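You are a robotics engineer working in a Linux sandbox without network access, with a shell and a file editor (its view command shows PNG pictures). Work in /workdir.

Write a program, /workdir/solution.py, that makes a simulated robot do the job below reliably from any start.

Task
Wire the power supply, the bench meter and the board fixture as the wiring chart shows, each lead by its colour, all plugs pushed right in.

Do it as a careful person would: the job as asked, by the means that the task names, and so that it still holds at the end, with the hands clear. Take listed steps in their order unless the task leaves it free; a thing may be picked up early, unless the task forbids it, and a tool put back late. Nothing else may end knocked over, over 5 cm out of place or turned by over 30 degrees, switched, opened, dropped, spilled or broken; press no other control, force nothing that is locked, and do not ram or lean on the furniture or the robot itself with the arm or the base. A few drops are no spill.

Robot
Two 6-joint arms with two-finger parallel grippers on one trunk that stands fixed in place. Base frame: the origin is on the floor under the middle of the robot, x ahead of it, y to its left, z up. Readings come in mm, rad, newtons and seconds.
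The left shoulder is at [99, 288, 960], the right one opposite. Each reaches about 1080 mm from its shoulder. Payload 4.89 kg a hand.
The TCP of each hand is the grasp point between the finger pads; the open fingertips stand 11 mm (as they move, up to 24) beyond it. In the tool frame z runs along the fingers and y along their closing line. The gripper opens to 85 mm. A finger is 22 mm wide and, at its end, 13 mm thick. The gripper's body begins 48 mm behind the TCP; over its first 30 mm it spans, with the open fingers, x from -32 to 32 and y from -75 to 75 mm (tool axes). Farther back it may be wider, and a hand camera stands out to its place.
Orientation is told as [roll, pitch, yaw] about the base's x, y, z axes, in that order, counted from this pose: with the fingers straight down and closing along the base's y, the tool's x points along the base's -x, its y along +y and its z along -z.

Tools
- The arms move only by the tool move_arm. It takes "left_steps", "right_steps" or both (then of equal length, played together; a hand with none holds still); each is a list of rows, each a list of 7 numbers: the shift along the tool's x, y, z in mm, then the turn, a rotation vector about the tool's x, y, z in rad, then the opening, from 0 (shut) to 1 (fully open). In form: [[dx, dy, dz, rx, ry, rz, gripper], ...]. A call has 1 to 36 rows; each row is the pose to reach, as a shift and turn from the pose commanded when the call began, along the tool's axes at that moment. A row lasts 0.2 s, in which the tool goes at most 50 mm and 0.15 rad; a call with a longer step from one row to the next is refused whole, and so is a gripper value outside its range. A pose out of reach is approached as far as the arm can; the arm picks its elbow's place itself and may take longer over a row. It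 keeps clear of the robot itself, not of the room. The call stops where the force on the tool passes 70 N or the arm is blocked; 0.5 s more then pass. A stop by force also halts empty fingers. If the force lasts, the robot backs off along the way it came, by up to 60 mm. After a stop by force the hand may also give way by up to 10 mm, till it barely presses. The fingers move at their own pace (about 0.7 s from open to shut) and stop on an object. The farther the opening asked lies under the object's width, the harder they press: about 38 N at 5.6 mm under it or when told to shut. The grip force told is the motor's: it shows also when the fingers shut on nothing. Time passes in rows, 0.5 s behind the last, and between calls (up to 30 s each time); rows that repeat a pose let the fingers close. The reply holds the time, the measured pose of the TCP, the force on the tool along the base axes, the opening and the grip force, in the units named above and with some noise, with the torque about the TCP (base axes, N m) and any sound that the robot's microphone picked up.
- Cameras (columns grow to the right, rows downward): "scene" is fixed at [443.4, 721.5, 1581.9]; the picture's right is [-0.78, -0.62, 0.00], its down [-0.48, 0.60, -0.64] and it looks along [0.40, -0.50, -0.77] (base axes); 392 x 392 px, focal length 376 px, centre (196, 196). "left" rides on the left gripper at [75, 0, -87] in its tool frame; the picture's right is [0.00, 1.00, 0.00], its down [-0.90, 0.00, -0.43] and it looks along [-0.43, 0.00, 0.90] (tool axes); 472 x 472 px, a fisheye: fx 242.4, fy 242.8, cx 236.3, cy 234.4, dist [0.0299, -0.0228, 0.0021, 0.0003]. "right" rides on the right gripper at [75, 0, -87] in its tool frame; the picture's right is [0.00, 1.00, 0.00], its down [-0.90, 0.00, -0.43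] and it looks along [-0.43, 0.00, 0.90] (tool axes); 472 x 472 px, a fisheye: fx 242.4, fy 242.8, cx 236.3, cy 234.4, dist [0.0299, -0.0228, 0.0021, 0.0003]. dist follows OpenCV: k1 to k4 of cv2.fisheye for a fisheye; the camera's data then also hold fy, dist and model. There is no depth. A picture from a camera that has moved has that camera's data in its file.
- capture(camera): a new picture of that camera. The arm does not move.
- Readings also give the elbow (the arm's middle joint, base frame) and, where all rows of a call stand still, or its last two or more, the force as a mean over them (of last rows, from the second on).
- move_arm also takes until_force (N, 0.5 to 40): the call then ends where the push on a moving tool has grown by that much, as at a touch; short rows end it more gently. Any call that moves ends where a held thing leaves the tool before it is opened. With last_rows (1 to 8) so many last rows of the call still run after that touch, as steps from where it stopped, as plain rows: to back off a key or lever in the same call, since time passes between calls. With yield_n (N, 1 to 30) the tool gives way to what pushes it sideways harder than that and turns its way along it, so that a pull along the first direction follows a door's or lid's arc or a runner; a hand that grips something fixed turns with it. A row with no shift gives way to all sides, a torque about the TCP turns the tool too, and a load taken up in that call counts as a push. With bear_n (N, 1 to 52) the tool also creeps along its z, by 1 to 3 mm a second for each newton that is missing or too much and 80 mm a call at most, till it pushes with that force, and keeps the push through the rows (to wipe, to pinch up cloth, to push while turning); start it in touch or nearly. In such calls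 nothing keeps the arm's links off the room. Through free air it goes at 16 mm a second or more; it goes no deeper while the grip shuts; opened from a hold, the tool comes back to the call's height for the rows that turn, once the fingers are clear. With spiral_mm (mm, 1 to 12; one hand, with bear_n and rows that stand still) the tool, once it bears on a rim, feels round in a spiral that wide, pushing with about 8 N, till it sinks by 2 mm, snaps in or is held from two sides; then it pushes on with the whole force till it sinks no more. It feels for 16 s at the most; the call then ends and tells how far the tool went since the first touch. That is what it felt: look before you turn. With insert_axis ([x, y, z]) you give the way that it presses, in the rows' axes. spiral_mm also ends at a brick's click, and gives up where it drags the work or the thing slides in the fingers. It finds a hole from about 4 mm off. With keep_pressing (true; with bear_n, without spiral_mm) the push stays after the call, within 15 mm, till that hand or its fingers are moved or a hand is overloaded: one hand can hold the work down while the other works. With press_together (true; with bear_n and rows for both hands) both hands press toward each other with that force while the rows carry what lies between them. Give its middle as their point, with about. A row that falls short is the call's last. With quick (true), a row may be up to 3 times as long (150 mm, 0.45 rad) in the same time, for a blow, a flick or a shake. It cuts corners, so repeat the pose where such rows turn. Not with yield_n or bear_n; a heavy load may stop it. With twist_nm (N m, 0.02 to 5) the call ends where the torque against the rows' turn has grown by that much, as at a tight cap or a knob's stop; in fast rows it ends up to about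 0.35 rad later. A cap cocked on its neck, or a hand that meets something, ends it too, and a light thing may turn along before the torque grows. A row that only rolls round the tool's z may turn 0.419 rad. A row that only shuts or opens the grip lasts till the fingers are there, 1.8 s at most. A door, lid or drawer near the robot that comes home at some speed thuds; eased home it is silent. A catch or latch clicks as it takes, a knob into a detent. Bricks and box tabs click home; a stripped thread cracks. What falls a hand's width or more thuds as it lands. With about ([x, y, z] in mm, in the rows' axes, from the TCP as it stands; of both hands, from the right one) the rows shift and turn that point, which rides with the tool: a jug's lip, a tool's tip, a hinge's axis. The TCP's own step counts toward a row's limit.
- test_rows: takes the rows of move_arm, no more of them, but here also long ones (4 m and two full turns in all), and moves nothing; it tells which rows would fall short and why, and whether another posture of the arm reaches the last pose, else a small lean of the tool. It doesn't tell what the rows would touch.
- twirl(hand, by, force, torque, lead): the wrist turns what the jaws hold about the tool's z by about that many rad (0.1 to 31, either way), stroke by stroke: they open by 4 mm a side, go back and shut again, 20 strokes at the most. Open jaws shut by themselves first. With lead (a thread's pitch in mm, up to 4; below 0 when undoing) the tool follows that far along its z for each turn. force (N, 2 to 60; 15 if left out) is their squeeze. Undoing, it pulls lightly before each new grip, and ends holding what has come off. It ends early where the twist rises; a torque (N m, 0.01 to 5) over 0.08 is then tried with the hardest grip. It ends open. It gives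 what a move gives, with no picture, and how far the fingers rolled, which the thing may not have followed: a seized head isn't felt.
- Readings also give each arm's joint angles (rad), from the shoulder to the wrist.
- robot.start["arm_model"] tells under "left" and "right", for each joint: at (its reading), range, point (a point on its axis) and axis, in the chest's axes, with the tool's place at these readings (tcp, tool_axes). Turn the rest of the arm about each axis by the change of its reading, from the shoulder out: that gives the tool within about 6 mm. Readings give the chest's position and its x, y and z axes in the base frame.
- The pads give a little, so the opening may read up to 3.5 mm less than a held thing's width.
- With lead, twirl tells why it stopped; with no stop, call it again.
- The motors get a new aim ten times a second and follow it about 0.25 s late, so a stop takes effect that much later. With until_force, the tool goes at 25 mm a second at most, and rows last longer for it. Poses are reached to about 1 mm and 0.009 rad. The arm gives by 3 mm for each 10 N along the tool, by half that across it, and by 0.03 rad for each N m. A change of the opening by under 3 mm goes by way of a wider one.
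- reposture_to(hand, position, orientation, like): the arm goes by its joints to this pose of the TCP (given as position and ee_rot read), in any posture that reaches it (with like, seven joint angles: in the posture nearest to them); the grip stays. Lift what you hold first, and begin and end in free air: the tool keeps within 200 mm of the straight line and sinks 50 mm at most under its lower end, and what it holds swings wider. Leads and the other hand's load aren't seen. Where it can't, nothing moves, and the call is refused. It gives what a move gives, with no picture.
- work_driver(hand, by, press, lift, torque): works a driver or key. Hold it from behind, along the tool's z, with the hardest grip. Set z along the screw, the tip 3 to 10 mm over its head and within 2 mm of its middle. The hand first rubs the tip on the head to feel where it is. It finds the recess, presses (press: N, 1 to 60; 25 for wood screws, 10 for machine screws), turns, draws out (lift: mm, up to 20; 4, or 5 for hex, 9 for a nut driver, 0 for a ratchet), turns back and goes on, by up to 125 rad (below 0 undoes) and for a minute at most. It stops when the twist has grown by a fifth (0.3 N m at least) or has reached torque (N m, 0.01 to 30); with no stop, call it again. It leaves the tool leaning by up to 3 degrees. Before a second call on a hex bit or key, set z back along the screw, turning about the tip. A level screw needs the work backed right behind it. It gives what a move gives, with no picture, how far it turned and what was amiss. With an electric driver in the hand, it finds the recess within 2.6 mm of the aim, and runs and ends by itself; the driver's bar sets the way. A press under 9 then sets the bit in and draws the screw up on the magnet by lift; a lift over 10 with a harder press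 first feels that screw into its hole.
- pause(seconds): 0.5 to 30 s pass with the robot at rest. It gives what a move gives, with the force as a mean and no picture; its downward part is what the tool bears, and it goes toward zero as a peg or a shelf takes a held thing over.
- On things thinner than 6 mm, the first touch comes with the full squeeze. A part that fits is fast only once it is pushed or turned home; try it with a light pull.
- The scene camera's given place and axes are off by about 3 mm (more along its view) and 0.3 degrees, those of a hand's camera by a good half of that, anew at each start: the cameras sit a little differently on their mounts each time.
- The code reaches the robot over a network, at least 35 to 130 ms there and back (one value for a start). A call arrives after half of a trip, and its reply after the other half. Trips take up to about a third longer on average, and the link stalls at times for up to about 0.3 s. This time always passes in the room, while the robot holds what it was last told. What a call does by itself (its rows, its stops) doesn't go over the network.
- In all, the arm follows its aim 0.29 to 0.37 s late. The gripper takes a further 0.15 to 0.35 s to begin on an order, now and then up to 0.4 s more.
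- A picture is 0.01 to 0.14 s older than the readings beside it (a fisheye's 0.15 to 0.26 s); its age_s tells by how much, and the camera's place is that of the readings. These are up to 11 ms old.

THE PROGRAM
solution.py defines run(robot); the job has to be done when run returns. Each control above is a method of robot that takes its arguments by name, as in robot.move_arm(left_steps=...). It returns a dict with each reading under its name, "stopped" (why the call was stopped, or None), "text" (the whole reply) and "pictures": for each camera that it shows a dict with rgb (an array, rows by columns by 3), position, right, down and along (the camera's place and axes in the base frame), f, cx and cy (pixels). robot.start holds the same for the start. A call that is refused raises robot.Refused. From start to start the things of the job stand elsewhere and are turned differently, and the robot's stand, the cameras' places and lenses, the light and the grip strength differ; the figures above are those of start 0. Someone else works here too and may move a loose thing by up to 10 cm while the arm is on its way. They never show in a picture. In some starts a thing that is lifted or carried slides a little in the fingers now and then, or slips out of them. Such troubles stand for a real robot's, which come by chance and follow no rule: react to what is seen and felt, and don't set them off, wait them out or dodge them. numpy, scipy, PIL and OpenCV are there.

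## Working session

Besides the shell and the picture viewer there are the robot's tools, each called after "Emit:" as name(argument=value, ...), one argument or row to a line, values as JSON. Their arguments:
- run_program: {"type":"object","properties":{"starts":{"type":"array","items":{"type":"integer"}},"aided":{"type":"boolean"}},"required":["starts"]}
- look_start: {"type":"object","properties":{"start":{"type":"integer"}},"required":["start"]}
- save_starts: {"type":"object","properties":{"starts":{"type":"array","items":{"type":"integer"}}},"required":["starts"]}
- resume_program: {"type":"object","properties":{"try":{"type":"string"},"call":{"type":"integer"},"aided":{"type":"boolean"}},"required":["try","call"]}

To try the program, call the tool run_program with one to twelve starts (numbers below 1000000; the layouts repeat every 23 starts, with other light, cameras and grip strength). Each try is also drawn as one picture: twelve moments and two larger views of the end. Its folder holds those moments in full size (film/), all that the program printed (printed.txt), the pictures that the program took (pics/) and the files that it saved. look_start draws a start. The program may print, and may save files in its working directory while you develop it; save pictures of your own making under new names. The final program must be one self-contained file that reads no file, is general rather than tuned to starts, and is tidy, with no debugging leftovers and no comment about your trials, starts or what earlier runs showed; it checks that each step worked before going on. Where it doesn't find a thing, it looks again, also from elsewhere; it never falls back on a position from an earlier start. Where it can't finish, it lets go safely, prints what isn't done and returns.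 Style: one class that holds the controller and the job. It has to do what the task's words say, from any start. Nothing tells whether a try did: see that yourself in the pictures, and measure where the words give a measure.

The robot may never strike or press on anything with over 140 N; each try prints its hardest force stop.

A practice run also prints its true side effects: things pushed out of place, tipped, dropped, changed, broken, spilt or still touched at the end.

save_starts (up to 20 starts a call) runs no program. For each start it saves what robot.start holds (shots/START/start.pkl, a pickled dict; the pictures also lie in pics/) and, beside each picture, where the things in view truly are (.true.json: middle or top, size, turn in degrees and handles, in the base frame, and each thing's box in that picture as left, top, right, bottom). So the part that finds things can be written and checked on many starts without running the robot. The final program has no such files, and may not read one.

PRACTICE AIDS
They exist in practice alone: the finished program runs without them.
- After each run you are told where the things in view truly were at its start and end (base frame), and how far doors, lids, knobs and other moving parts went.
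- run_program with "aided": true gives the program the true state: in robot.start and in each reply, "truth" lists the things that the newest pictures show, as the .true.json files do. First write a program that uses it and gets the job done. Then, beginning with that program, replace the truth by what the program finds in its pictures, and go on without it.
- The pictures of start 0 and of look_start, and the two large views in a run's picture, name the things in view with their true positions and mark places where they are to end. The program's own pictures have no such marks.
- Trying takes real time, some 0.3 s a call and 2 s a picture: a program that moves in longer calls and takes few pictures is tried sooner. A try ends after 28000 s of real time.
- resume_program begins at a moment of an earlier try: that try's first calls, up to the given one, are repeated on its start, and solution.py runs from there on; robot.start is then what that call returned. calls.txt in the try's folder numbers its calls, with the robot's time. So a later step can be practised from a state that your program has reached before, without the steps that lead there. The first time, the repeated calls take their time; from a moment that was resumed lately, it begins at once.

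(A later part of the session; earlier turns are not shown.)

Emit:
run_program(
  starts=[3,6,8,14,16,19,20],
  aided=true,
)

```text
start 3: the program ran to its end; ended at 531 s after 297 calls; force stops 0; side effects: none; picture: runs/012_start3/film.png
truly, at the start (base frame, mm): yellow test lead middle [686.0, 540.0, 743.0]; yellow test plug middle [830.0, 554.0, 746.0], turned -120.0 degrees; yellow test plug middle [745.0, 407.0, 747.0], turned -121.0 degrees; black test lead middle [705.0, 365.0, 743.0]; black test plug middle [850.0, 359.0, 746.0], turned -128.0 degrees; black test plug middle [745.0, 226.0, 746.0], turned -128.0 degrees; red test lead middle [687.0, 28.0, 743.0]; red test plug middle [809.0, 107.0, 746.0], turned -93.0 degrees; red test plug middle [801.0, -63.0, 746.0], turned -93.0 degrees
truly, at the end (base frame, mm): yellow test lead middle [756.0, 119.0, 758.0]; yellow test plug middle [872.0, 195.0, 780.0], turned -90.0 degrees; yellow test plug middle [872.0, 40.0, 780.0], turned -90.0 degrees; black test lead middle [781.0, 239.0, 757.0]; black test plug middle [872.0, 394.0, 780.0], turned -90.0 degrees; black test plug middle [872.0, 85.0, 780.0], turned -90.0 degrees; red test lead middle [759.0, 338.0, 758.0]; red test plug middle [872.0, 440.0, 780.0], turned -90.0 degrees; red test plug middle [872.0, 240.0, 780.0], turned -90.0 degrees
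Done: all six plugs are right in.

start 6: the program ran to its end; ended at 533 s after 297 calls; force stops 0; side effects: none; picture: runs/012_start6/film.png
truly, at the start (base frame, mm): yellow test lead middle [677.0, 397.0, 743.0]; yellow test plug middle [821.0, 418.0, 746.0], turned -118.0 degrees; yellow test plug middle [742.0, 267.0, 746.0], turned -118.0 degrees; black test lead middle [713.0, 118.0, 743.0]; black test plug middle [841.0, 186.0, 746.0], turned -98.0 degrees; black test plug middle [817.0, 17.0, 746.0], turned -98.0 degrees; red test lead middle [653.0, -174.0, 743.0]; red test plug middle [767.0, -84.0, 746.0], turned -87.0 degrees; red test plug middle [775.0, -254.0, 746.0], turned -87.0 degrees
truly, at the end (base frame, mm): yellow test lead middle [756.0, -31.0, 758.0]; yellow test plug middle [872.0, 45.0, 780.0], turned -90.0 degrees; yellow test plug middle [872.0, -110.0, 780.0], turned -90.0 degrees; black test lead middle [781.0, 89.0, 757.0]; black test plug middle [872.0, 245.0, 780.0], turned -90.0 degrees; black test plug middle [872.0, -65.0, 780.0], turned -90.0 degrees; red test lead middle [759.0, 188.0, 758.0]; red test plug middle [872.0, 290.0, 780.0], turned -90.0 degrees; red test plug middle [872.0, 90.0, 780.0], turned -90.0 degrees
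Done: all six plugs are right in.

start 8: the program ran to its end; ended at 590 s after 312 calls; force stops 0; side effects: none; picture: runs/012_start8/film.png
truly, at the start (base frame, mm): yellow test lead middle [685.0, 483.0, 743.0]; yellow test plug middle [828.0, 509.0, 746.0], turned -115.0 degrees; yellow test plug middle [755.0, 356.0, 746.0], turned -115.0 degrees; black test lead middle [671.0, 159.0, 743.0]; black test plug middle [726.0, 293.0, 746.0], turned -58.0 degrees; black test plug middle [815.0, 149.0, 746.0], turned -58.0 degrees; red test lead middle [670.0, -31.0, 743.0]; red test plug middle [786.0, 57.0, 746.0], turned -88.0 degrees; red test plug middle [790.0, -113.0, 746.0], turned -88.0 degrees
truly, at the end (base frame, mm): yellow test lead middle [756.0, 69.0, 758.0]; yellow test plug middle [872.0, 145.0, 780.0], turned -90.0 degrees; yellow test plug middle [872.0, -10.0, 780.0], turned -90.0 degrees; black test lead middle [781.0, 189.0, 757.0]; black test plug middle [872.0, 344.0, 780.0], turned -90.0 degrees; black test plug middle [872.0, 35.0, 780.0], turned -90.0 degrees; red test lead middle [759.0, 288.0, 758.0]; red test plug middle [872.0, 390.0, 780.0], turned -90.0 degrees; red test plug middle [872.0, 190.0, 780.0], turned -90.0 degrees
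Done: all six plugs are right in.

start 14: the program ran to its end; ended at 681 s after 381 calls; force stops 0; side effects: none; picture: runs/012_start14/film.png
truly, at the start (base frame, mm): yellow test lead middle [622.0, 326.0, 742.0]; yellow test plug middle [715.0, 434.0, 746.0], turned -75.0 degrees; yellow test plug middle [758.0, 270.0, 747.0], turned -78.0 degrees; black test lead middle [674.0, 185.0, 744.0]; black test plug middle [817.0, 212.0, 746.0], turned -116.0 degrees; black test plug middle [745.0, 58.0, 746.0], turned -116.0 degrees; red test lead middle [671.0, 33.0, 743.0]; red test plug middle [816.0, 40.0, 746.0], turned -123.0 degrees; red test plug middle [724.0, -102.0, 746.0], turned -123.0 degrees
truly, at the end (base frame, mm): yellow test lead middle [756.0, 19.0, 758.0]; yellow test plug middle [872.0, 95.0, 780.0], turned -90.0 degrees; yellow test plug middle [872.0, -60.0, 780.0], turned -90.0 degrees; black test lead middle [781.0, 141.0, 756.0]; black test plug middle [872.0, 294.0, 780.0], turned -89.0 degrees; black test plug middle [871.0, -15.0, 780.0], turned -91.0 degrees; red test lead middle [846.0, 286.0, 757.0]; red test plug middle [872.0, 140.0, 780.0], turned -90.0 degrees; red test plug middle [872.0, 340.0, 780.0], turned -90.0 degrees
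Done: all six plugs are right in.

start 16: the program ran to its end; ended at 1670 s after 881 calls; force stops 0; side effects: none; picture: runs/012_start16/film.png
truly, at the start (base frame, mm): yellow test lead middle [687.0, 443.0, 743.0]; yellow test plug middle [828.0, 479.0, 746.0], turned -111.0 degrees; yellow test plug middle [766.0, 321.0, 746.0], turned -111.0 degrees; black test lead middle [699.0, 52.0, 744.0]; black test plug middle [801.0, 155.0, 746.0], turned -81.0 degrees; black test plug middle [829.0, -13.0, 746.0], turned -81.0 degrees; red test lead middle [705.0, -73.0, 743.0]; red test plug middle [805.0, 32.0, 746.0], turned -79.0 degrees; red test plug middle [837.0, -135.0, 746.0], turned -79.0 degrees
truly, at the end (base frame, mm): yellow test lead middle [682.0, 509.0, 743.0]; yellow test plug middle [828.0, 480.0, 746.0], turned -120.0 degrees; yellow test plug middle [752.0, 460.0, 746.0], turned -86.0 degrees; black test lead middle [798.0, 198.0, 762.0]; black test plug middle [872.0, 345.0, 780.0], turned -90.0 degrees; black test plug middle [871.0, 35.0, 780.0], turned -91.0 degrees; red test lead middle [733.0, 205.0, 750.0]; red test plug middle [671.0, 120.0, 751.0], turned 102.0 degrees; red test plug middle [872.0, 189.0, 780.0], turned 90.0 degrees
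Not done: the red plug is not right in socket 2 of the power supply; the yellow plug is not right in socket 3 of the bench meter; the yellow plug is not right in socket 2 of the board fixture.

start 19: the program ran to its end; ended at 528 s after 298 calls; force stops 0; side effects: none; picture: runs/012_start19/film.png
truly, at the start (base frame, mm): yellow test lead middle [586.0, 179.0, 735.0]; yellow test plug middle [638.0, 315.0, 746.0], turned -57.0 degrees; yellow test plug middle [730.0, 172.0, 746.0], turned -57.0 degrees; black test lead middle [709.0, -62.0, 743.0]; black test plug middle [828.0, 23.0, 746.0], turned -91.0 degrees; black test plug middle [823.0, -148.0, 746.0], turned -88.0 degrees; red test lead middle [698.0, -130.0, 744.0]; red test plug middle [834.0, -67.0, 746.0], turned -99.0 degrees; red test plug middle [794.0, -232.0, 746.0], turned -97.0 degrees
truly, at the end (base frame, mm): yellow test lead middle [756.0, -81.0, 758.0]; yellow test plug middle [872.0, -5.0, 780.0], turned -90.0 degrees; yellow test plug middle [872.0, -160.0, 780.0], turned -90.0 degrees; black test lead middle [781.0, 39.0, 757.0]; black test plug middle [872.0, 195.0, 780.0], turned -90.0 degrees; black test plug middle [872.0, -115.0, 780.0], turned -90.0 degrees; red test lead middle [759.0, 139.0, 758.0]; red test plug middle [872.0, 240.0, 780.0], turned -90.0 degrees; red test plug middle [872.0, 40.0, 780.0], turned -90.0 degrees
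Done: all six plugs are right in.

start 20: the program ran to its end; ended at 1307 s after 994 calls; force stops 0; side effects: none; picture: runs/012_start20/film.png
truly, at the start (base frame, mm): yellow test lead middle [584.0, 348.0, 737.0]; yellow test plug middle [663.0, 470.0, 746.0], turned -69.0 degrees; yellow test plug middle [724.0, 311.0, 746.0], turned -69.0 degrees; black test lead middle [634.0, 120.0, 743.0]; black test plug middle [774.0, 166.0, 746.0], turned -108.0 degrees; black test plug middle [716.0, -2.0, 747.0], turned -110.0 degrees; red test lead middle [674.0, -14.0, 743.0]; red test plug middle [814.0, 24.0, 746.0], turned -111.0 degrees; red test plug middle [754.0, -135.0, 746.0], turned -111.0 degrees
truly, at the end (base frame, mm): yellow test lead middle [596.0, 410.0, 739.0]; yellow test plug middle [662.0, 474.0, 746.0], turned -87.0 degrees; yellow test plug middle [737.0, 446.0, 746.0], turned -51.0 degrees; black test lead middle [637.0, 110.0, 744.0]; black test plug middle [774.0, 166.0, 746.0], turned -108.0 degrees; black test plug middle [728.0, 11.0, 746.0], turned -92.0 degrees; red test lead middle [672.0, -47.0, 745.0]; red test plug middle [790.0, -87.0, 747.0], turned -128.0 degrees; red test plug middle [754.0, -135.0, 746.0], turned -111.0 degrees
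Not done: the red plug is not right in socket 2 of the power supply; the red plug is not right in socket 2 of the bench meter; the black plug is not right in socket 3 of the power supply; the black plug is not right in socket 1 of the board fixture; the yellow plug is not right in socket 3 of the bench meter; the yellow plug is not right in socket 2 of the board fixture.
```

```bash
cd /workdir; python3 dev/sumlog.py runs/012_start*
```

```text
== runs/012_start14
31s survey -> True 38s red 815/42 -32° s0.96 > park 815/-150: v011 R g13.1
75s yel 758/270 17° s0.92 > park 758/430: v014 L e12 g13.3 f
115s bla 816/215 -21° s0.93 > pow2: v017 L g13.2 spiral[14.1, -1.4, 3.9] o0
164s bla 746/2 -47° s0.81 > boa0: v022 L e36 FAIL g3.6
195s bla 725/23 -50° s0.81 > boa0: v025 L e36 g13.0 v026 OFF[-16.1, -0.4, 0.8] t89 {245.2 [ touch: [-0.4, -2.2, 5.6]] [[-10.7, 3.4, 2.6]]} o15 oNone
270s bla 856/-17 -31° s0.99 > boa0: v033 R20 g13.2 o1
316s red 721/-105 -47° s1.00 > park 690/180: v038 R g13.1
360s red 681/149 -50° s1.00 > park 705/250: v041 L g13.0
398s red 743/-45 -82° s1.00 > ben1: v044 L g13.0 o2
451s red 685/225 -10° s1.00 > pow1: v049 L g12.9 o0
501s yel 783/402 33° s0.96 > park 705/50: v054 L g13.1
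548s yel 700/387 55° s0.97 > ben2: v057 L g13.2 o0
604s yel 719/26 -7° s0.99 > boa1: v062 L g12.9 o1 o0 o2 o1 o0 o2 o0
== runs/012_start16
29s survey -> True 37s red 803/33 11° s0.99 > park 803/-101: v011 L g13.1
78s yel 764/322 -22° s0.96 > park 764/479: v014 L g12.7 f
120s bla 828/-15 22° s0.98 > boa0: v017 R g12.9 {142.3 [3 : the held thing left the tool] [[-0.5, -0.6, 0.6]]} LIFTFAIL
152s bla 816/-11 24° s0.99 > boa0: v020 R g12.6 o-0
198s red 842/12 -1° s0.99 > park 842/-101: v025 L e0 CABLE g2.8 {220.5 [2 : FORCE] [[5.1, 1.1, -1.7]]} CARRYFAIL
235s bla 799/156 0° s0.98 > pow2: v028 L g12.8 o0
290s red 812/9 -62° s0.96 > park 705/239: v033 L e0 CABLE g4.2 {312.8 [2 : FORCE] [[4.5, -2.6, -0.7]]} CARRYFAIL
327s red 809/14 -64° s0.97 > park 690/229: v036 L e0 CABLE g3.4 {350.1 [2 : FORCE] [[2.4, -3.0, -1.9]]} CARRYFAIL
364s red 804/12 -72° s0.95 > park 690/229: v039 L20 g12.8 f
411s red 788/-82 -87° s0.98 > ben1: v042 L g12.8 o0
468s red 640/208 148° s0.79 > pow1: v047 L e0 CABLE FAIL g0.1
499s red 656/235 144° s0.96 > pow1: v050 L e0 CABLE g2.6 f
537s red 677/186 171° s0.78 > pow1: v053 L e0 CABLE g2.9 {558.1 [3 : the held thing left the tool] [[0.0, 1.5, -0.2]]} LIFTFAIL
569s red 678/183 175° s0.78 > pow1: v056 L e0 CABLE g2.5
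610s red 653/133 162° s0.97 > pow1: v059 L e0 CABLE g2.5
650s red 656/71 179° s0.98 > pow1: v062 L e0 CABLE g2.4
691s red 688/35 -162° s1.00 > pow1: v065 L e0 CABLE g2.3
734s red 643/108 -166° s0.97 > pow1: v068 L e0 CABLE g2.0
776s red 670/148 -152° s0.93 > pow1: v071 L e0 CABLE g2.6
818s red 626/100 179° s0.97 > pow1: v074 L e0 CABLE g2.3
858s red 644/40 -176° s0.99 > pow1: v077 L e0 CABLE g2.1
898s red 641/105 -175° s0.97 > pow1: v080 L e0 CABLE g2.4
938s red 655/162 -164° s0.78 > pow1: v083 L e0 CABLE g2.3
977s red 686/143 -148° s0.89 > pow1: v086 L e0 CABLE g2.4
1021s red 640/90 177° s0.97 > pow1: v089 L e0 CABLE g2.8
1063s red 667/39 -170° s0.99 > pow1: v092 L e0 CABLE g2.4
1106s red 639/117 -178° s0.85 > pow1: v095 L e0 CABLE g2.8
1146s red 666/157 -162° s0.94 > pow1: v098 L e0 CABLE g2.8
1187s red 625/109 178° s0.96 > pow1: v101 L e0 CABLE g1.8
1227s red 641/47 -176° s0.99 > pow1: v104 L e0 CABLE g3.0
1267s red 638/117 -179° s0.88 > pow1: v107 L e0 CABLE g2.4
1308s red 667/155 -163° s0.90 > pow1: v110 L e0 CABLE g1.9
1350s red 623/110 179° s0.97 > pow1: v113 L e0 CABLE g2.5
1390s red 644/46 -178° s0.99 > pow1: v116 L e0 CABLE g1.9
1431s red 640/137 -178° s0.76 > pow1: v119 L e0 CABLE g2.5
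1470s red 667/158 -162° s0.95 > pow1: v122 L e0 CABLE g2.0
1509s red 670/115 -172° s0.80 > pow1: v125 L e0 CABLE g2.0 f
1549s red 681/143 -152° s0.91 > pow1: v128 L e0 CABLE g3.1
1592s red 672/96 -174° s0.84 > pow1: v131 L e0 CABLE g2.5
1633s red 655/163 -171° s0.72 > pow1: v134 L e0 CABLE g2.1 f
== runs/012_start19
27s survey -> True 34s red 832/-67 -9° s0.99 > park 831/-250: v011 R g13.2
74s yel 729/171 32° s0.99 > park 730/331: v014 L g13.2
112s bla 821/-148 2° s1.00 > boa0: v017 R g13.2 o2
157s bla 826/23 -4° s0.99 > pow2: v022 L g13.1 o-0
210s red 780/-190 -16° s1.00 > park 690/81: v027 R g13.5
251s red 773/-207 -34° s1.00 > ben1: v030 R g12.4 o2
304s red 696/100 10° s0.97 > pow1: v035 L g13.2 o0
356s yel 733/303 37° s0.98 > park 704/-49: v040 L g13.0
404s yel 603/280 69° s0.94 > ben2: v043 L g13.2 o0
460s yel 720/-72 -2° s0.99 > boa1: v048 R g13.0 o0 o1 o0 o2 o0 o0 o0
== runs/012_start20
30s survey -> True 38s red 814/24 -21° s0.99 > park 814/-101: v011 L g12.9
93s yel 721/309 20° s0.92 > park 721/479: v020 L g13.3
151s bla 726/10 1° s0.54 > boa0: v029 NOTSEEN
184s bla 582/250 86° s0.50 > pow2: v038 NOTSEEN
216s bla 679/17 10° s0.45 > boa0: v047 NOTSEEN
248s bla 501/-62 108° s0.44 > boa0: v056 NOTSEEN
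277s bla 583/70 88° s0.47 > boa0: v065 NOTSEEN
310s bla 608/-422 -168° s0.44 > boa0: v074 NOTSEEN
340s bla 937/798 24° s0.43 > pow2: v083 NOTSEEN
373s bla 671/798 155° s0.43 > pow2: v092 NOTSEEN
404s bla 827/796 22° s0.42 > pow2: v101 NOTSEEN
436s bla 700/-420 155° s0.41 > boa0: v110 NOTSEEN
466s bla 679/-420 27° s0.41 > boa0: v119 NOTSEEN
494s bla 733/797 -158° s0.40 > pow2: v128 NOTSEEN
525s bla 649/-421 28° s0.41 > boa0: v137 NOTSEEN
551s bla 824/-421 24° s0.42 > boa0: v146 NOTSEEN
579s bla 731/-420 27° s0.39 > boa0: v155 NOTSEEN
610s bla 501/3 -108° s0.40 > boa0: v164 NOTSEEN
643s bla 698/798 -23° s0.40 > pow2: v173 NOTSEEN
672s bla 752/-421 27° s0.38 > boa0: v182 NOTSEEN
699s bla 773/-421 27° s0.41 > boa0: v191 NOTSEEN
726s bla 584/48 -87° s0.38 > boa0: v200 NOTSEEN
760s bla 801/-421 154° s0.39 > boa0: v209 NOTSEEN
788s bla 503/49 104° s0.41 > boa0: v218 NOTSEEN
820s bla 931/-422 26° s0.40 > boa0: v227 NOTSEEN
848s bla 496/274 116° s0.40 > pow2: v236 NOTSEEN
880s bla 890/799 -155° s0.37 > pow2: {886.2 [left hand out of reach, approached as far as the arm can: row 10 (row 10: joint 3 at its e] [[0.2, 0.7, -0.6]]} v245 NOTSEEN
910s bla 633/799 -158° s0.38 > pow2: v254 NOTSEEN
943s bla 612/799 -159° s0.40 > pow2: v263 NOTSEEN
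979s bla 582/127 -115° s0.49 > boa0: v272 NOTSEEN
1011s bla 771/796 -157° s0.39 > pow2: v281 NOTSEEN
1044s bla 656/17 8° s0.39 > boa0: v290 NOTSEEN
1078s bla 575/-22 -79° s0.37 > boa0: v299 NOTSEEN
1107s bla 726/9 1° s0.58 > boa0: v308 NOTSEEN
1141s bla 501/-121 -107° s0.37 > boa0: v317 NOTSEEN
1170s bla 506/224 -98° s0.37 > pow2: v326 NOTSEEN
1202s bla 826/798 25° s0.43 > pow2: v335 NOTSEEN
1233s bla 795/800 154° s0.35 > pow2: v344 NOTSEEN
1265s bla 491/69 134° s0.37 > boa0: v353 NOTSEEN
1297s bla 608/-423 167° s0.58 > boa0: v362 NOTSEEN
== runs/012_start3
28s survey -> True 35s red 807/107 -2° s0.98 > park 807/-50: v011 L g13.4
76s yel 744/407 -32° s0.98 > park 744/529: v014 L e12 g13.2
117s bla 742/227 -38° s0.94 > boa0: v017 L g13.3 o-0
169s bla 845/349 24° s0.98 > pow2: v022 L g13.3 o0
219s red 782/-9 -14° s1.00 > park 689/289: v027 L g12.9
266s red 761/-10 -37° s1.00 > ben1: v030 L g12.9 o0
321s red 696/306 16° s1.00 > pow1: v035 L g12.6 o0
372s yel 749/528 4° s0.91 > park 705/149: v040 L g13.3
419s yel 762/461 41° s0.99 > ben2: v043 L g13.1 o0
472s yel 715/134 2° s0.97 > boa1: v048 L g13.0 o0 o0 o-0 o0 o0 o-0 o-0
== runs/012_start6
27s survey -> True 33s red 764/-86 2° s1.00 > park 765/-201: v011 R g13.1
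68s yel 742/268 -28° s0.82 > park 741/379: v014 L g13.0
105s bla 815/17 -9° s0.99 > boa0: v017 L g12.8 o-0
156s bla 840/182 16° s0.95 > pow2: v022 L g13.3 o0
207s red 764/-201 -15° s0.95 > park 689/129: v027 R g12.8 f
253s red 735/-187 -44° s0.96 > ben1: v030 L g13.1 o0
309s red 696/150 16° s0.99 > pow1: v035 L g13.4 o0
361s yel 746/379 4° s0.90 > park 705/-1: v040 L g13.2
409s yel 747/316 45° s0.89 > ben2: v043 L g13.2 o-0
465s yel 713/-24 -6° s0.76 > boa1: v048 R g12.9 o1 o0 o-0 o0 o0 o0 o0
== runs/012_start8
30s survey -> True 37s red 784/57 2° s0.98 > park 784/-101: v011 L g13.0
79s yel 753/356 -26° s0.96 > park 753/479: v014 L g13.0
118s bla 814/147 30° s0.98 > boa0: v017 L g13.4 o0
169s bla 726/292 45° s0.87 > pow2: v022 L g13.2 o0
217s red 780/-60 -14° s1.00 > park 690/229: v027 R g12.6 f
262s red 764/-74 -39° s0.99 > ben1: v030 L g12.6 o-2
318s red 702/249 11° s0.98 > pow1: v035 L g13.1 o-0
369s yel 750/480 5° s0.92 > park 705/99: v040 L g13.0
418s yel 753/406 42° s0.98 > ben2: v043 L e12 g13.1 v044 OFF[2.2, -0.7, -3.1] t106 {466.8 [ touch: [12.2, 0.5, -0.4]] [[-0.6, -0.9, -1.4]]} PUSHFAIL  short 4.3 gap 12.6 v045 OFF[3.9, 0.0, -4.7] t106 {483.7 [ touch: [12.2, 0.3, 0.6]] [[-0.9, 0.0, -0.6]]} o4 {495.2 [heard: snap] [[-9.2, 0.3, 5.4]]} o0
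510s yel 709/84 -4° s0.98 > boa1: v050 L g13.5 v051 OFF[1.4, -1.0, 0.5] t96 o0 o1 o1 o0 o-0 o0 o0
```

```bash
cd /workdir && ls dev && wc -l dev/*.py && cat dev/vision.py
```

```text
base.py
build.sh
cam.py
data.py
debug.py
job.py
last_dev_solution.py
lay.py
layouts.pkl
mont.py
off.py
sumlog.py
t1.py
t2.py
t3.py
t4.py
t5.py
t6.py
trace.py
vdbg.py
vis0.py
vision.py
    40 dev/base.py
    37 dev/cam.py
    16 dev/data.py
    75 dev/debug.py
   568 dev/job.py
   733 dev/last_dev_solution.py
    18 dev/lay.py
    14 dev/mont.py
    12 dev/off.py
    33 dev/sumlog.py
    29 dev/t1.py
    60 dev/t2.py
    47 dev/t3.py
    11 dev/t4.py
    29 dev/t5.py
    24 dev/t6.py
     2 dev/trace.py
   368 dev/vdbg.py
    80 dev/vis0.py
   413 dev/vision.py
  2609 total
"""Wires the power supply, the bench meter and the board fixture as the wiring chart shows.

Lengths are in mm and angles in rad; places are in the base frame unless a name says otherwise.
"""
import itertools
from types import SimpleNamespace

import cv2
import numpy as np
from scipy import ndimage
from scipy.optimize import least_squares
from scipy.spatial import KDTree
from scipy.spatial.transform import Rotation

# The robot. The camera's and the pads' places are in the tool frame.
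HANDS = ("left", "right")
SIDE = {"left": 1, "right": -1}
FINGERS_DOWN = np.diag([-1.0, 1.0, -1.0])
CAMERA_PLACE = np.array([75.0, 0.0, -87.0])
CAMERA_AXES = np.array([[0.0, 1.0, 0.0], [-0.9025, 0.0, -0.4307], [-0.4307, 0.0, 0.9025]])
OPEN_PAD_CORNER = (9.5, 42.4, 10.2)
FULL_GAP = 85.0
FINGER_REACH = 24.0
FINGER_HALF_WIDTH = 11.0
# By height over the fingertips: half the hand's depth, and how far it stands out on each side of the gap.
HAND_PROFILE = np.array([(0, 11, 13), (30, 12, 15), (45, 15, 28), (55, 20, 28), (72, 20, 36), (80, 34, 40)])

# The instruments, each with the colours of its sockets from left to right.
PANELS = {"power supply": ("green", "red", "black"),
          "bench meter": ("red", "red", "black"),
          "board fixture": ("black", "red", "blue")}
SOCKET_PITCH = 45.0
SOCKET_RADIUS = 9.4
SOCKET_HEIGHT = 40.0
CASE_HALF_WIDTH, CASE_DEPTH, CASE_HEIGHT = 86.0, 115.0, 74.0

# The leads. A plug's place is the middle of its square body, its yaw the way that its pin points.
LEADS = ("red", "black", "yellow")
PLUG_HALF_WIDTH = 6.5
PLUG_HALF_LENGTH = 14.0
PIN_LENGTH = 14.0
BOOT_LENGTH = 12.0
CABLE_LENGTH = 400.0

UP = np.array([0.0, 0.0, 1.0])


# ---------------------------------------------------------------- geometry

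def ahead(yaw):
    return np.array([np.cos(yaw), np.sin(yaw), 0.0])


def leftward(yaw):
    return np.array([-np.sin(yaw), np.cos(yaw), 0.0])


def wrapped(angle):
    return (angle + np.pi) % (2 * np.pi) - np.pi


def distance(a, b):
    return float(np.linalg.norm(np.subtract(a, b)))


def tool_axes(yaw, lean):
    """The tool's axes (columns) with the fingers down, leaning toward yaw and closing across it."""
    return Rotation.from_euler("xyz", [0.0, -lean, yaw]).as_matrix() @ FINGERS_DOWN


def socket_place(panel, index):
    return panel.place + leftward(panel.yaw) * SOCKET_PITCH * (1 - index)


def climb(score, start, step, levels=6):
    """Maximises score, which rates an array of parameter rows, on finer and finer grids."""
    best = np.array(start, float)
    grid = np.array(list(itertools.product(range(-2, 3), repeat=len(best)))) * step
    for level in range(levels):
        trials = best + grid * 0.6 ** level
        scores = score(trials)
        best = trials[scores.argmax()]
    return best, float(scores.max())


# ---------------------------------------------------------------- pictures

def make_view(picture, origin, axes):
    """A white-balanced fisheye picture, taken from origin with axes (rows: right, down, along)."""
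    rgb = picture["rgb"].astype(np.float32) + 4
    rows, columns = rgb.shape[:2]
    white = np.median(rgb[rows // 12:rows // 2, columns // 5:-columns // 5].reshape(-1, 3), axis=0)
    return SimpleNamespace(rgb=rgb / white, origin=origin, axes=axes,
                           focal=np.array([picture["f"], picture["fy"]]),
                           centre=np.array([picture["cx"], picture["cy"]]) - 0.5,
                           lens=np.append(np.array(picture["dist"])[::-1], 1.0))


def project(view, points):
    q = (np.asarray(points) - view.origin) @ view.axes.T
    radius = np.maximum(np.hypot(q[..., 0], q[..., 1]), 1e-9)
    angle = np.arctan2(radius, q[..., 2])
    bent = angle * np.polyval(view.lens, angle ** 2)
    return q[..., :2] * (bent / radius)[..., None] * view.focal + view.centre


def rays(view, pixels):
    q = (np.asarray(pixels, float) - view.centre) / view.focal
    bent = np.maximum(np.hypot(q[..., 0], q[..., 1]), 1e-9)
    angle = bent
    for _ in range(8):
        angle = bent / np.polyval(view.lens, angle ** 2)
    return np.concatenate([q * (np.sin(angle) / bent)[..., None], np.cos(angle)[..., None]], -1) @ view.axes


def sample(image, pixels):
    """The values of a one-channel image at these (column, row) places."""
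    return ndimage.map_coordinates(image, [pixels[..., 1], pixels[..., 0]], order=1, mode="nearest")


def rectify(view, corner, across, down, shape):
    """The picture laid on a grid in space, and the pixel that each of its points came from."""
    rows, columns = np.indices(shape)
    pixels = project(view, corner + columns[..., None] * across + rows[..., None] * down).astype(np.float32)
    image = cv2.remap(view.rgb, pixels[..., 0], pixels[..., 1], cv2.INTER_LINEAR)
    return np.maximum(image, 0.01), pixels


def ground_of(image, span):
    """The image without the dark things that are narrower than span pixels."""
    disc = cv2.getStructuringElement(cv2.MORPH_ELLIPSE, (span, span))
    return cv2.morphologyEx(cv2.GaussianBlur(image, (0, 0), 1.0), cv2.MORPH_CLOSE, disc)


def tints(rgb, span=None):
    """How much each pixel has of each colour, from 0 to 1. Black things are narrower than span pixels."""
    r, g, b = np.moveaxis(rgb, -1, 0)

    def excess(high, low, least, most):
        return np.clip(((high - low) / (high + low) - least) / (most - least), 0, 1)

    maps = {"red": excess(r, np.maximum(g, b), 0.11, 0.33), "yellow": excess(np.minimum(r, g), b, 0.07, 0.33),
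            "green": excess(g, np.maximum(r, b), 0.05, 0.15), "blue": excess(b, np.maximum(r, g), 0.05, 0.17)}
    shade = g / (ground_of(rgb.min(-1), span) if span else 1.0)
    maps["black"] = np.clip((0.77 - shade) / 0.22, 0, 1) * (1 - np.max(list(maps.values()), axis=0))
    return maps


def find_camera_place(views):
    """Where the camera really sits on the gripper, from the outline of the open finger pads."""
    x, y, z = OPEN_PAD_CORNER
    strokes = [((x, y + 1.5, z), (x, y + 6, z)), ((x - 3, y, z), (3 - x, y, z)), ((-x, y, z - 3), (-x, y, z - 28))]
    edges = np.array([np.linspace(a, b, 10) * [1, side, 1] for side in (-1, 1) for a, b in strokes])
    view = SimpleNamespace(**{**vars(views[0]), "origin": CAMERA_PLACE, "axes": CAMERA_AXES})
    image = cv2.GaussianBlur(np.max([np.minimum(v.rgb.mean(-1), 1) for v in views], axis=0), (0, 0), 0.7)
    pixels = project(view, edges)
    normals = (pixels[:, -1] - pixels[:, 0]) @ [[0, -1], [1, 0]]
    pads = project(view, [[0, side * (y + 3), z - 12] for side in (-1, 1) for _ in strokes])
    normals *= (np.sign(((pixels.mean(1) - pads) * normals).sum(1)) / np.linalg.norm(normals, axis=1))[:, None]

    def contrast(shifts, width):
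        at = project(view, edges - shifts[:, None, None])
        return (sample(image, at + width * normals[:, None]) - sample(image, at - width * normals[:, None])).mean((1, 2))

    shift, _ = climb(lambda shifts: contrast(shifts, 3), np.zeros(3), 2.0)
    shift, score = climb(lambda shifts: contrast(shifts, 1), shift, 0.4)
    return CAMERA_PLACE + shift if score > 0.2 else None


def find_panels(view):
    """The instruments in view, roughly: each shows a level row of three discs in its own colours."""
    discs = {}
    for colour, strength in tints(view.rgb, 45).items():
        discs[colour] = []
        enlarged = cv2.resize(strength, None, fx=3, fy=3)
        for least in (0.4, 0.7):
            for outline in cv2.findContours((enlarged > least).astype(np.uint8), cv2.RETR_LIST, cv2.CHAIN_APPROX_NONE)[0]:
                hull = cv2.convexHull(outline)
                m = cv2.moments(hull)
                if 60 < m["m00"] < 15000 and cv2.contourArea(outline) > 0.7 * m["m00"]:
                    ray = rays(view, (np.array([m["m10"], m["m01"]]) / m["m00"] - 1) / 3)
                    if ray[2] < -0.3:
                        discs[colour].append((ray / -ray[2], rays(view, (hull[:, 0] - 1) / 3)))
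    panels = {}
    for name, colours in PANELS.items():
        least = 8.0
        for left, right in itertools.product(discs[colours[0]], discs[colours[2]]):
            row = left[0] - right[0]
            drop = 2 * SOCKET_PITCH / max(np.linalg.norm(row), 1e-6)
            if row[1] * drop < 1.6 * SOCKET_PITCH or not 60 < drop < 500:
                continue
            yaw = np.arctan2(-row[0], row[1])
            for middle in discs[colours[1]]:
                misfit = distance(middle[0], (left[0] + right[0]) / 2) * drop
                if misfit > 4:
                    continue
                for ray, rim in (left, middle, right):
                    on_face = rim * (drop * ray @ ahead(yaw) / (rim @ ahead(yaw)))[:, None]
                    misfit += np.abs(np.linalg.norm(on_face - drop * ray, axis=1) - SOCKET_RADIUS).mean()
                if misfit < least:
                    least = misfit
                    panels[name] = SimpleNamespace(place=view.origin + drop * middle[0], yaw=yaw)
    return panels


def in_a_row(panels):
    """Whether these are all the instruments, standing side by side."""
    places = sorted((panel.place for panel in panels.values()), key=lambda place: place[1])
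    steps = np.diff(places, axis=0) if len(places) == len(PANELS) else np.zeros((1, 3))
    return bool(np.all(steps[:, 1] > 1.9 * CASE_HALF_WIDTH) and np.all(np.abs(steps[:, [0, 2]]) < [70, 30]))


def find_disc(view, place, yaw):
    """The pixel at the middle of the socket's disc near this place, or None."""
    angles = np.linspace(0, 2 * np.pi, 48, endpoint=False)
    circle = np.column_stack([np.cos(angles), np.sin(angles), np.ones(len(angles))])
    face = np.array([leftward(yaw), UP])
    radii = np.arange(SOCKET_RADIUS - 3.4, SOCKET_RADIUS + 3.2, 0.25)
    paleness = view.rgb.min(-1)
    for _ in range(4):
        spokes = place + (circle[:, :2] @ face)[:, None] * radii[:, None]
        rise = np.maximum(np.diff(sample(paleness, project(view, spokes))), 0) ** 2 + 1e-9
        rim = rise @ (radii[1:] - 0.125) / rise.sum(1)
        fit = least_squares(lambda v: circle @ v - rim, [0, 0, SOCKET_RADIUS], loss="cauchy", f_scale=0.4)
        place = place + fit.x[:2] @ face
    if np.mean(np.abs(fit.fun) < 0.7) > 0.75 and abs(fit.x[2] - SOCKET_RADIUS) < 1:
        return project(view, place)
    return None


def fit_panel(view, panel):
    """The panel's exact place from a close view, or None."""
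    pixels = [find_disc(view, socket_place(panel, index), panel.yaw) for index in range(3)]
    if any(pixel is None for pixel in pixels):
        return None

    def misses(v):
        trial = SimpleNamespace(place=v[:3], yaw=v[3])
        return (project(view, [socket_place(trial, index) for index in range(3)]) - pixels).ravel()

    fit = least_squares(misses, [*panel.place, panel.yaw])
    return SimpleNamespace(place=fit.x[:3], yaw=fit.x[3]) if np.abs(fit.fun).max() < 1.5 else None


def read_chart(view, middle, yaw):
    """The two sockets (instrument, index) of each lead, or None, from a chart standing about at middle.

    The chart draws all sockets as a row of rings in their colours; a lead's ends fill their rings.
    """
    shape = (260, 760)
    image, _ = rectify(view, middle + leftward(yaw) * shape[1] / 2 + UP * shape[0] / 2, -leftward(yaw), -UP, shape)
    image = image / ground_of(image, 41)
    ink = 1 - cv2.GaussianBlur(image.min(-1), (0, 0), 0.8)
    angles = np.linspace(0, 2 * np.pi, 16, endpoint=False)
    circle = np.column_stack([np.cos(angles), np.sin(angles)])
    maps = tints(image)
    rings = [colour for colours in PANELS.values() for colour in colours]
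    ends = []
    for colour in (rings[0], rings[-1]):
        spread = cv2.GaussianBlur(maps[colour], (0, 0), 7)
        peaks = (spread == ndimage.maximum_filter(spread, 25)) & (spread > 0.15)
        ends.append(np.argwhere(peaks)[:, ::-1])
    for first, last in itertools.product(*ends):
        span = last - first
        if span[0] < 200 or abs(span[1]) > 0.2 * span[0]:
            continue
        unit = span[0] / 340
        line = first + np.linspace(-0.02, 1.02, 360)[:, None] * span
        inked = np.sort(sample(ink, line[:, None] + 7 * unit * circle), axis=1)[:, :8].mean(1)
        inked = ndimage.gaussian_filter1d(inked, 1.5)
        found = np.flatnonzero((inked == ndimage.maximum_filter1d(inked, 45)) & (inked > 0.2))
        if len(found) != len(rings):
            continue
        wiring = {colour: [] for colour in LEADS}
        sockets = [(name, index) for name in PANELS for index in range(3)]
        for socket, ring, at in zip(sockets, rings, line[found]):
            if sample(ink, at + unit * circle).mean() > 0.35:
                fill = {colour: sample(maps[colour], at + unit * circle).mean() for colour in LEADS}
                wiring[max(fill, key=fill.get)].append(socket)
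            elif sample(maps[ring], at + 8 * unit * circle).mean() < 0.2:
                break
        else:
            if all(len(pair) == 2 for pair in wiring.values()):
                return wiring
    return None


def case_corners(panel):
    return np.array([panel.place + ahead(panel.yaw) * x + leftward(panel.yaw) * y + UP * (z - SOCKET_HEIGHT)
                     for x in (-2, CASE_DEPTH) for y in (-CASE_HALF_WIDTH - 2, CASE_HALF_WIDTH + 2)
                     for z in (0, CASE_HEIGHT + 12)])


def make_plan(view, middle, half_size, panels=()):
    """The picture laid on the level plane through middle, at 1 mm a pixel, as maps of the leads' colours."""
    corner = middle - [*half_size, 0]
    shape = (2 * half_size[1], 2 * half_size[0])
    image, pixels = rectify(view, corner, np.array([1.0, 0, 0]), np.array([0, 1.0, 0]), shape)
    off_axis = np.linalg.norm((pixels - view.centre) / view.focal, axis=-1)
    above_fingers = pixels[..., 1] < view.centre[1] + 0.06 * view.focal[1]
    seen = ((off_axis < 0.94) & above_fingers).astype(np.uint8)
    for pair in itertools.pairwise(sorted(panels, key=lambda panel: panel.place[1])):
        sight = np.vstack([case_corners(panel) for panel in pair]) - view.origin
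        shadow = view.origin + sight * ((middle[2] - view.origin[2]) / np.minimum(sight[:, 2], -10))[:, None]
        cv2.fillConvexPoly(seen, cv2.convexHull((shadow - corner)[:, :2].astype(np.int32)), 0)
    image[seen == 0] = 1.0
    maps = tints(image, 41)
    points = {colour: corner + np.argwhere(cv2.GaussianBlur(maps[colour], (0, 0), 1) > 0.55) @ [[0, 1, 0], [1, 0, 0]]
              for colour in LEADS}
    return SimpleNamespace(corner=corner, eye=view.origin, seen=seen, maps=maps, points=points)


def plug_outline():
    """Points round a plug seen from above, by part: x, y, outward x, outward y, half height."""
    w, l = PLUG_HALF_WIDTH, PLUG_HALF_LENGTH
    return {"left": [(x, w, 0, 1, 5.5) for x in np.linspace(2 - l, l - 2, 9)],
            "right": [(x, -w, 0, -1, 5.5) for x in np.linspace(2 - l, l - 2, 9)],
            "front": [(l, y, 1, 0, 5.5) for y in (-4.5, -3.7, -3, 3, 3.7, 4.5)],
            "back": [(-l, y, -1, 0, 5.5) for y in (-5.5, -5, 5, 5.5)],
            "boot": [(-l - s, side * (4.2 - s / 8), 0, side, 1.5) for s in (7, 9, 11) for side in (-1, 1)]}


def plug_contrast(plan, colour, poses, margin):
    """By part of the outline, the colour just inside and just outside of plugs at poses (x, y, yaw)."""
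    slant = (poses[0, :2] - plan.eye[:2]) / (plan.eye[2] - plan.corner[2])
    turn = np.exp(1j * poses[:, 2:])
    origin = (poses[:, :2] - plan.corner[:2]) @ [[1], [1j]]
    slant = complex(*slant)
    parts = {}
    for name, points in plug_outline().items():
        x, y, nx, ny, height = np.array(points).T
        normal = turn * (nx + 1j * ny)
        edge = origin + turn * (x + 1j * y) + height * slant * np.sign((normal * np.conj(slant)).real)
        parts[name] = [sample(plan.maps[colour], np.stack([at.real, at.imag], -1)).mean(1)
                       for at in (edge - margin * normal, edge + margin * normal)]
    return parts


def plug_likeness(plan, colour, poses):
    parts = plug_contrast(plan, colour, poses, 2.5)
    steps = np.array([parts[name][0] - parts[name][1] for name in ("left", "right", "front", "boot")])
    return 0.6 * steps.mean(0) + 0.4 * steps.min(0)


def fit_plug(plan, colour, pose):
    """The plug that fits best near pose (x, y, yaw)."""
    def sharpness(poses):
        return sum(inside - outside for inside, outside in plug_contrast(plan, colour, poses, 1.2).values())

    pose, _ = climb(lambda poses: plug_likeness(plan, colour, poses), pose, [1.5, 1.5, 0.07], 3)
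    pose, _ = climb(sharpness, pose, [0.6, 0.6, 0.03], 5)
    return SimpleNamespace(colour=colour, place=np.array([*pose[:2], plan.corner[2]]), yaw=wrapped(pose[2]),
                           score=float(plug_likeness(plan, colour, pose[None])[0]))


def find_plugs(plan, colour):
    """The plugs of this colour that lie in the plan, the surest first."""
    bulk = cv2.GaussianBlur(plan.maps[colour], (0, 0), 5)
    peaks = np.argwhere((bulk == ndimage.maximum_filter(bulk, 15)) & (bulk > 0.45))
    trials = np.array([(along * np.cos(yaw) - aside * np.sin(yaw), along * np.sin(yaw) + aside * np.cos(yaw), yaw)
                       for yaw in np.arange(36) * np.pi / 18 for along in range(-9, 19, 3) for aside in (-2, 0, 2)])
    found = []
    for row, column in sorted(peaks, key=lambda at: -bulk[tuple(at)])[:20]:
        poses = trials + [plan.corner[0] + column, plan.corner[1] + row, 0]
        scores = plug_likeness(plan, colour, poses)
        if scores.max() > 0.25:
            found.append(fit_plug(plan, colour, poses[scores.argmax()]))
    return distinct([plug for plug in found if plug.score > 0.35])


def distinct(plugs):
    """The plugs, the surest first, without second sightings of the same one."""
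    kept = []
    for plug in sorted(plugs, key=lambda p: -p.score):
        if all(other.colour != plug.colour or distance(other.place, plug.place) > 12 for other in kept):
            kept.append(plug)
    return kept


def plug_stickout(plan, colour, seat, yaw):
    """How far the plug in a socket stands out from its seat, or None where there is no plug."""
    outs = np.arange(-3, PIN_LENGTH + 2, 0.5)
    poses = np.array([[*(seat - out * ahead(yaw) + aside * leftward(yaw))[:2], yaw]
                      for out in outs for aside in np.arange(-2, 2.1, 0.5)])
    steps = {name: inside - outside for name, (inside, outside) in plug_contrast(plan, colour, poses, 1.2).items()}
    scores = (2 * steps["back"] + steps["boot"] + steps["left"] + steps["right"]) / 5
    best = scores.argmax()
    return float((seat[:2] - poses[best, :2]) @ ahead(yaw)[:2]) if scores[best] > 0.25 else None


def trace_cable(plan, plug):
    """The first stretch of a plug's cable, as places with the yaw that leads along it to the plug."""
    points = plan.points[plug.colour]
    place, yaw = plug.place - (PLUG_HALF_LENGTH + BOOT_LENGTH) * ahead(plug.yaw), plug.yaw
    trail = []
    for _ in range(11):
        place = place - 8 * ahead(yaw)
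        near = points[np.linalg.norm(points - place, axis=1) < 6]
        if len(near) > 12:
            aside = (near.mean(0) - place) @ leftward(yaw)
            place, yaw = place + aside * leftward(yaw), yaw - 0.8 * np.arctan(aside / 8)
            trail.append(SimpleNamespace(place=place, yaw=yaw))
    return trail


def clutter_at(plan, colour, place, yaw, gap):
    """The area of the things that open fingers would come down on here, or catch besides their own lead."""
    area = 0
    for other, points in plan.points.items():
        along, aside = np.abs((points - place) @ ahead(yaw)), np.abs((points - place) @ leftward(yaw))
        covered = (along < FINGER_HALF_WIDTH + 4) & (aside < gap / 2 + HAND_PROFILE[0, 2] + 2)
        area += np.count_nonzero(covered & ((aside > gap / 2 - 1) | (other != colour)))
    return area
```

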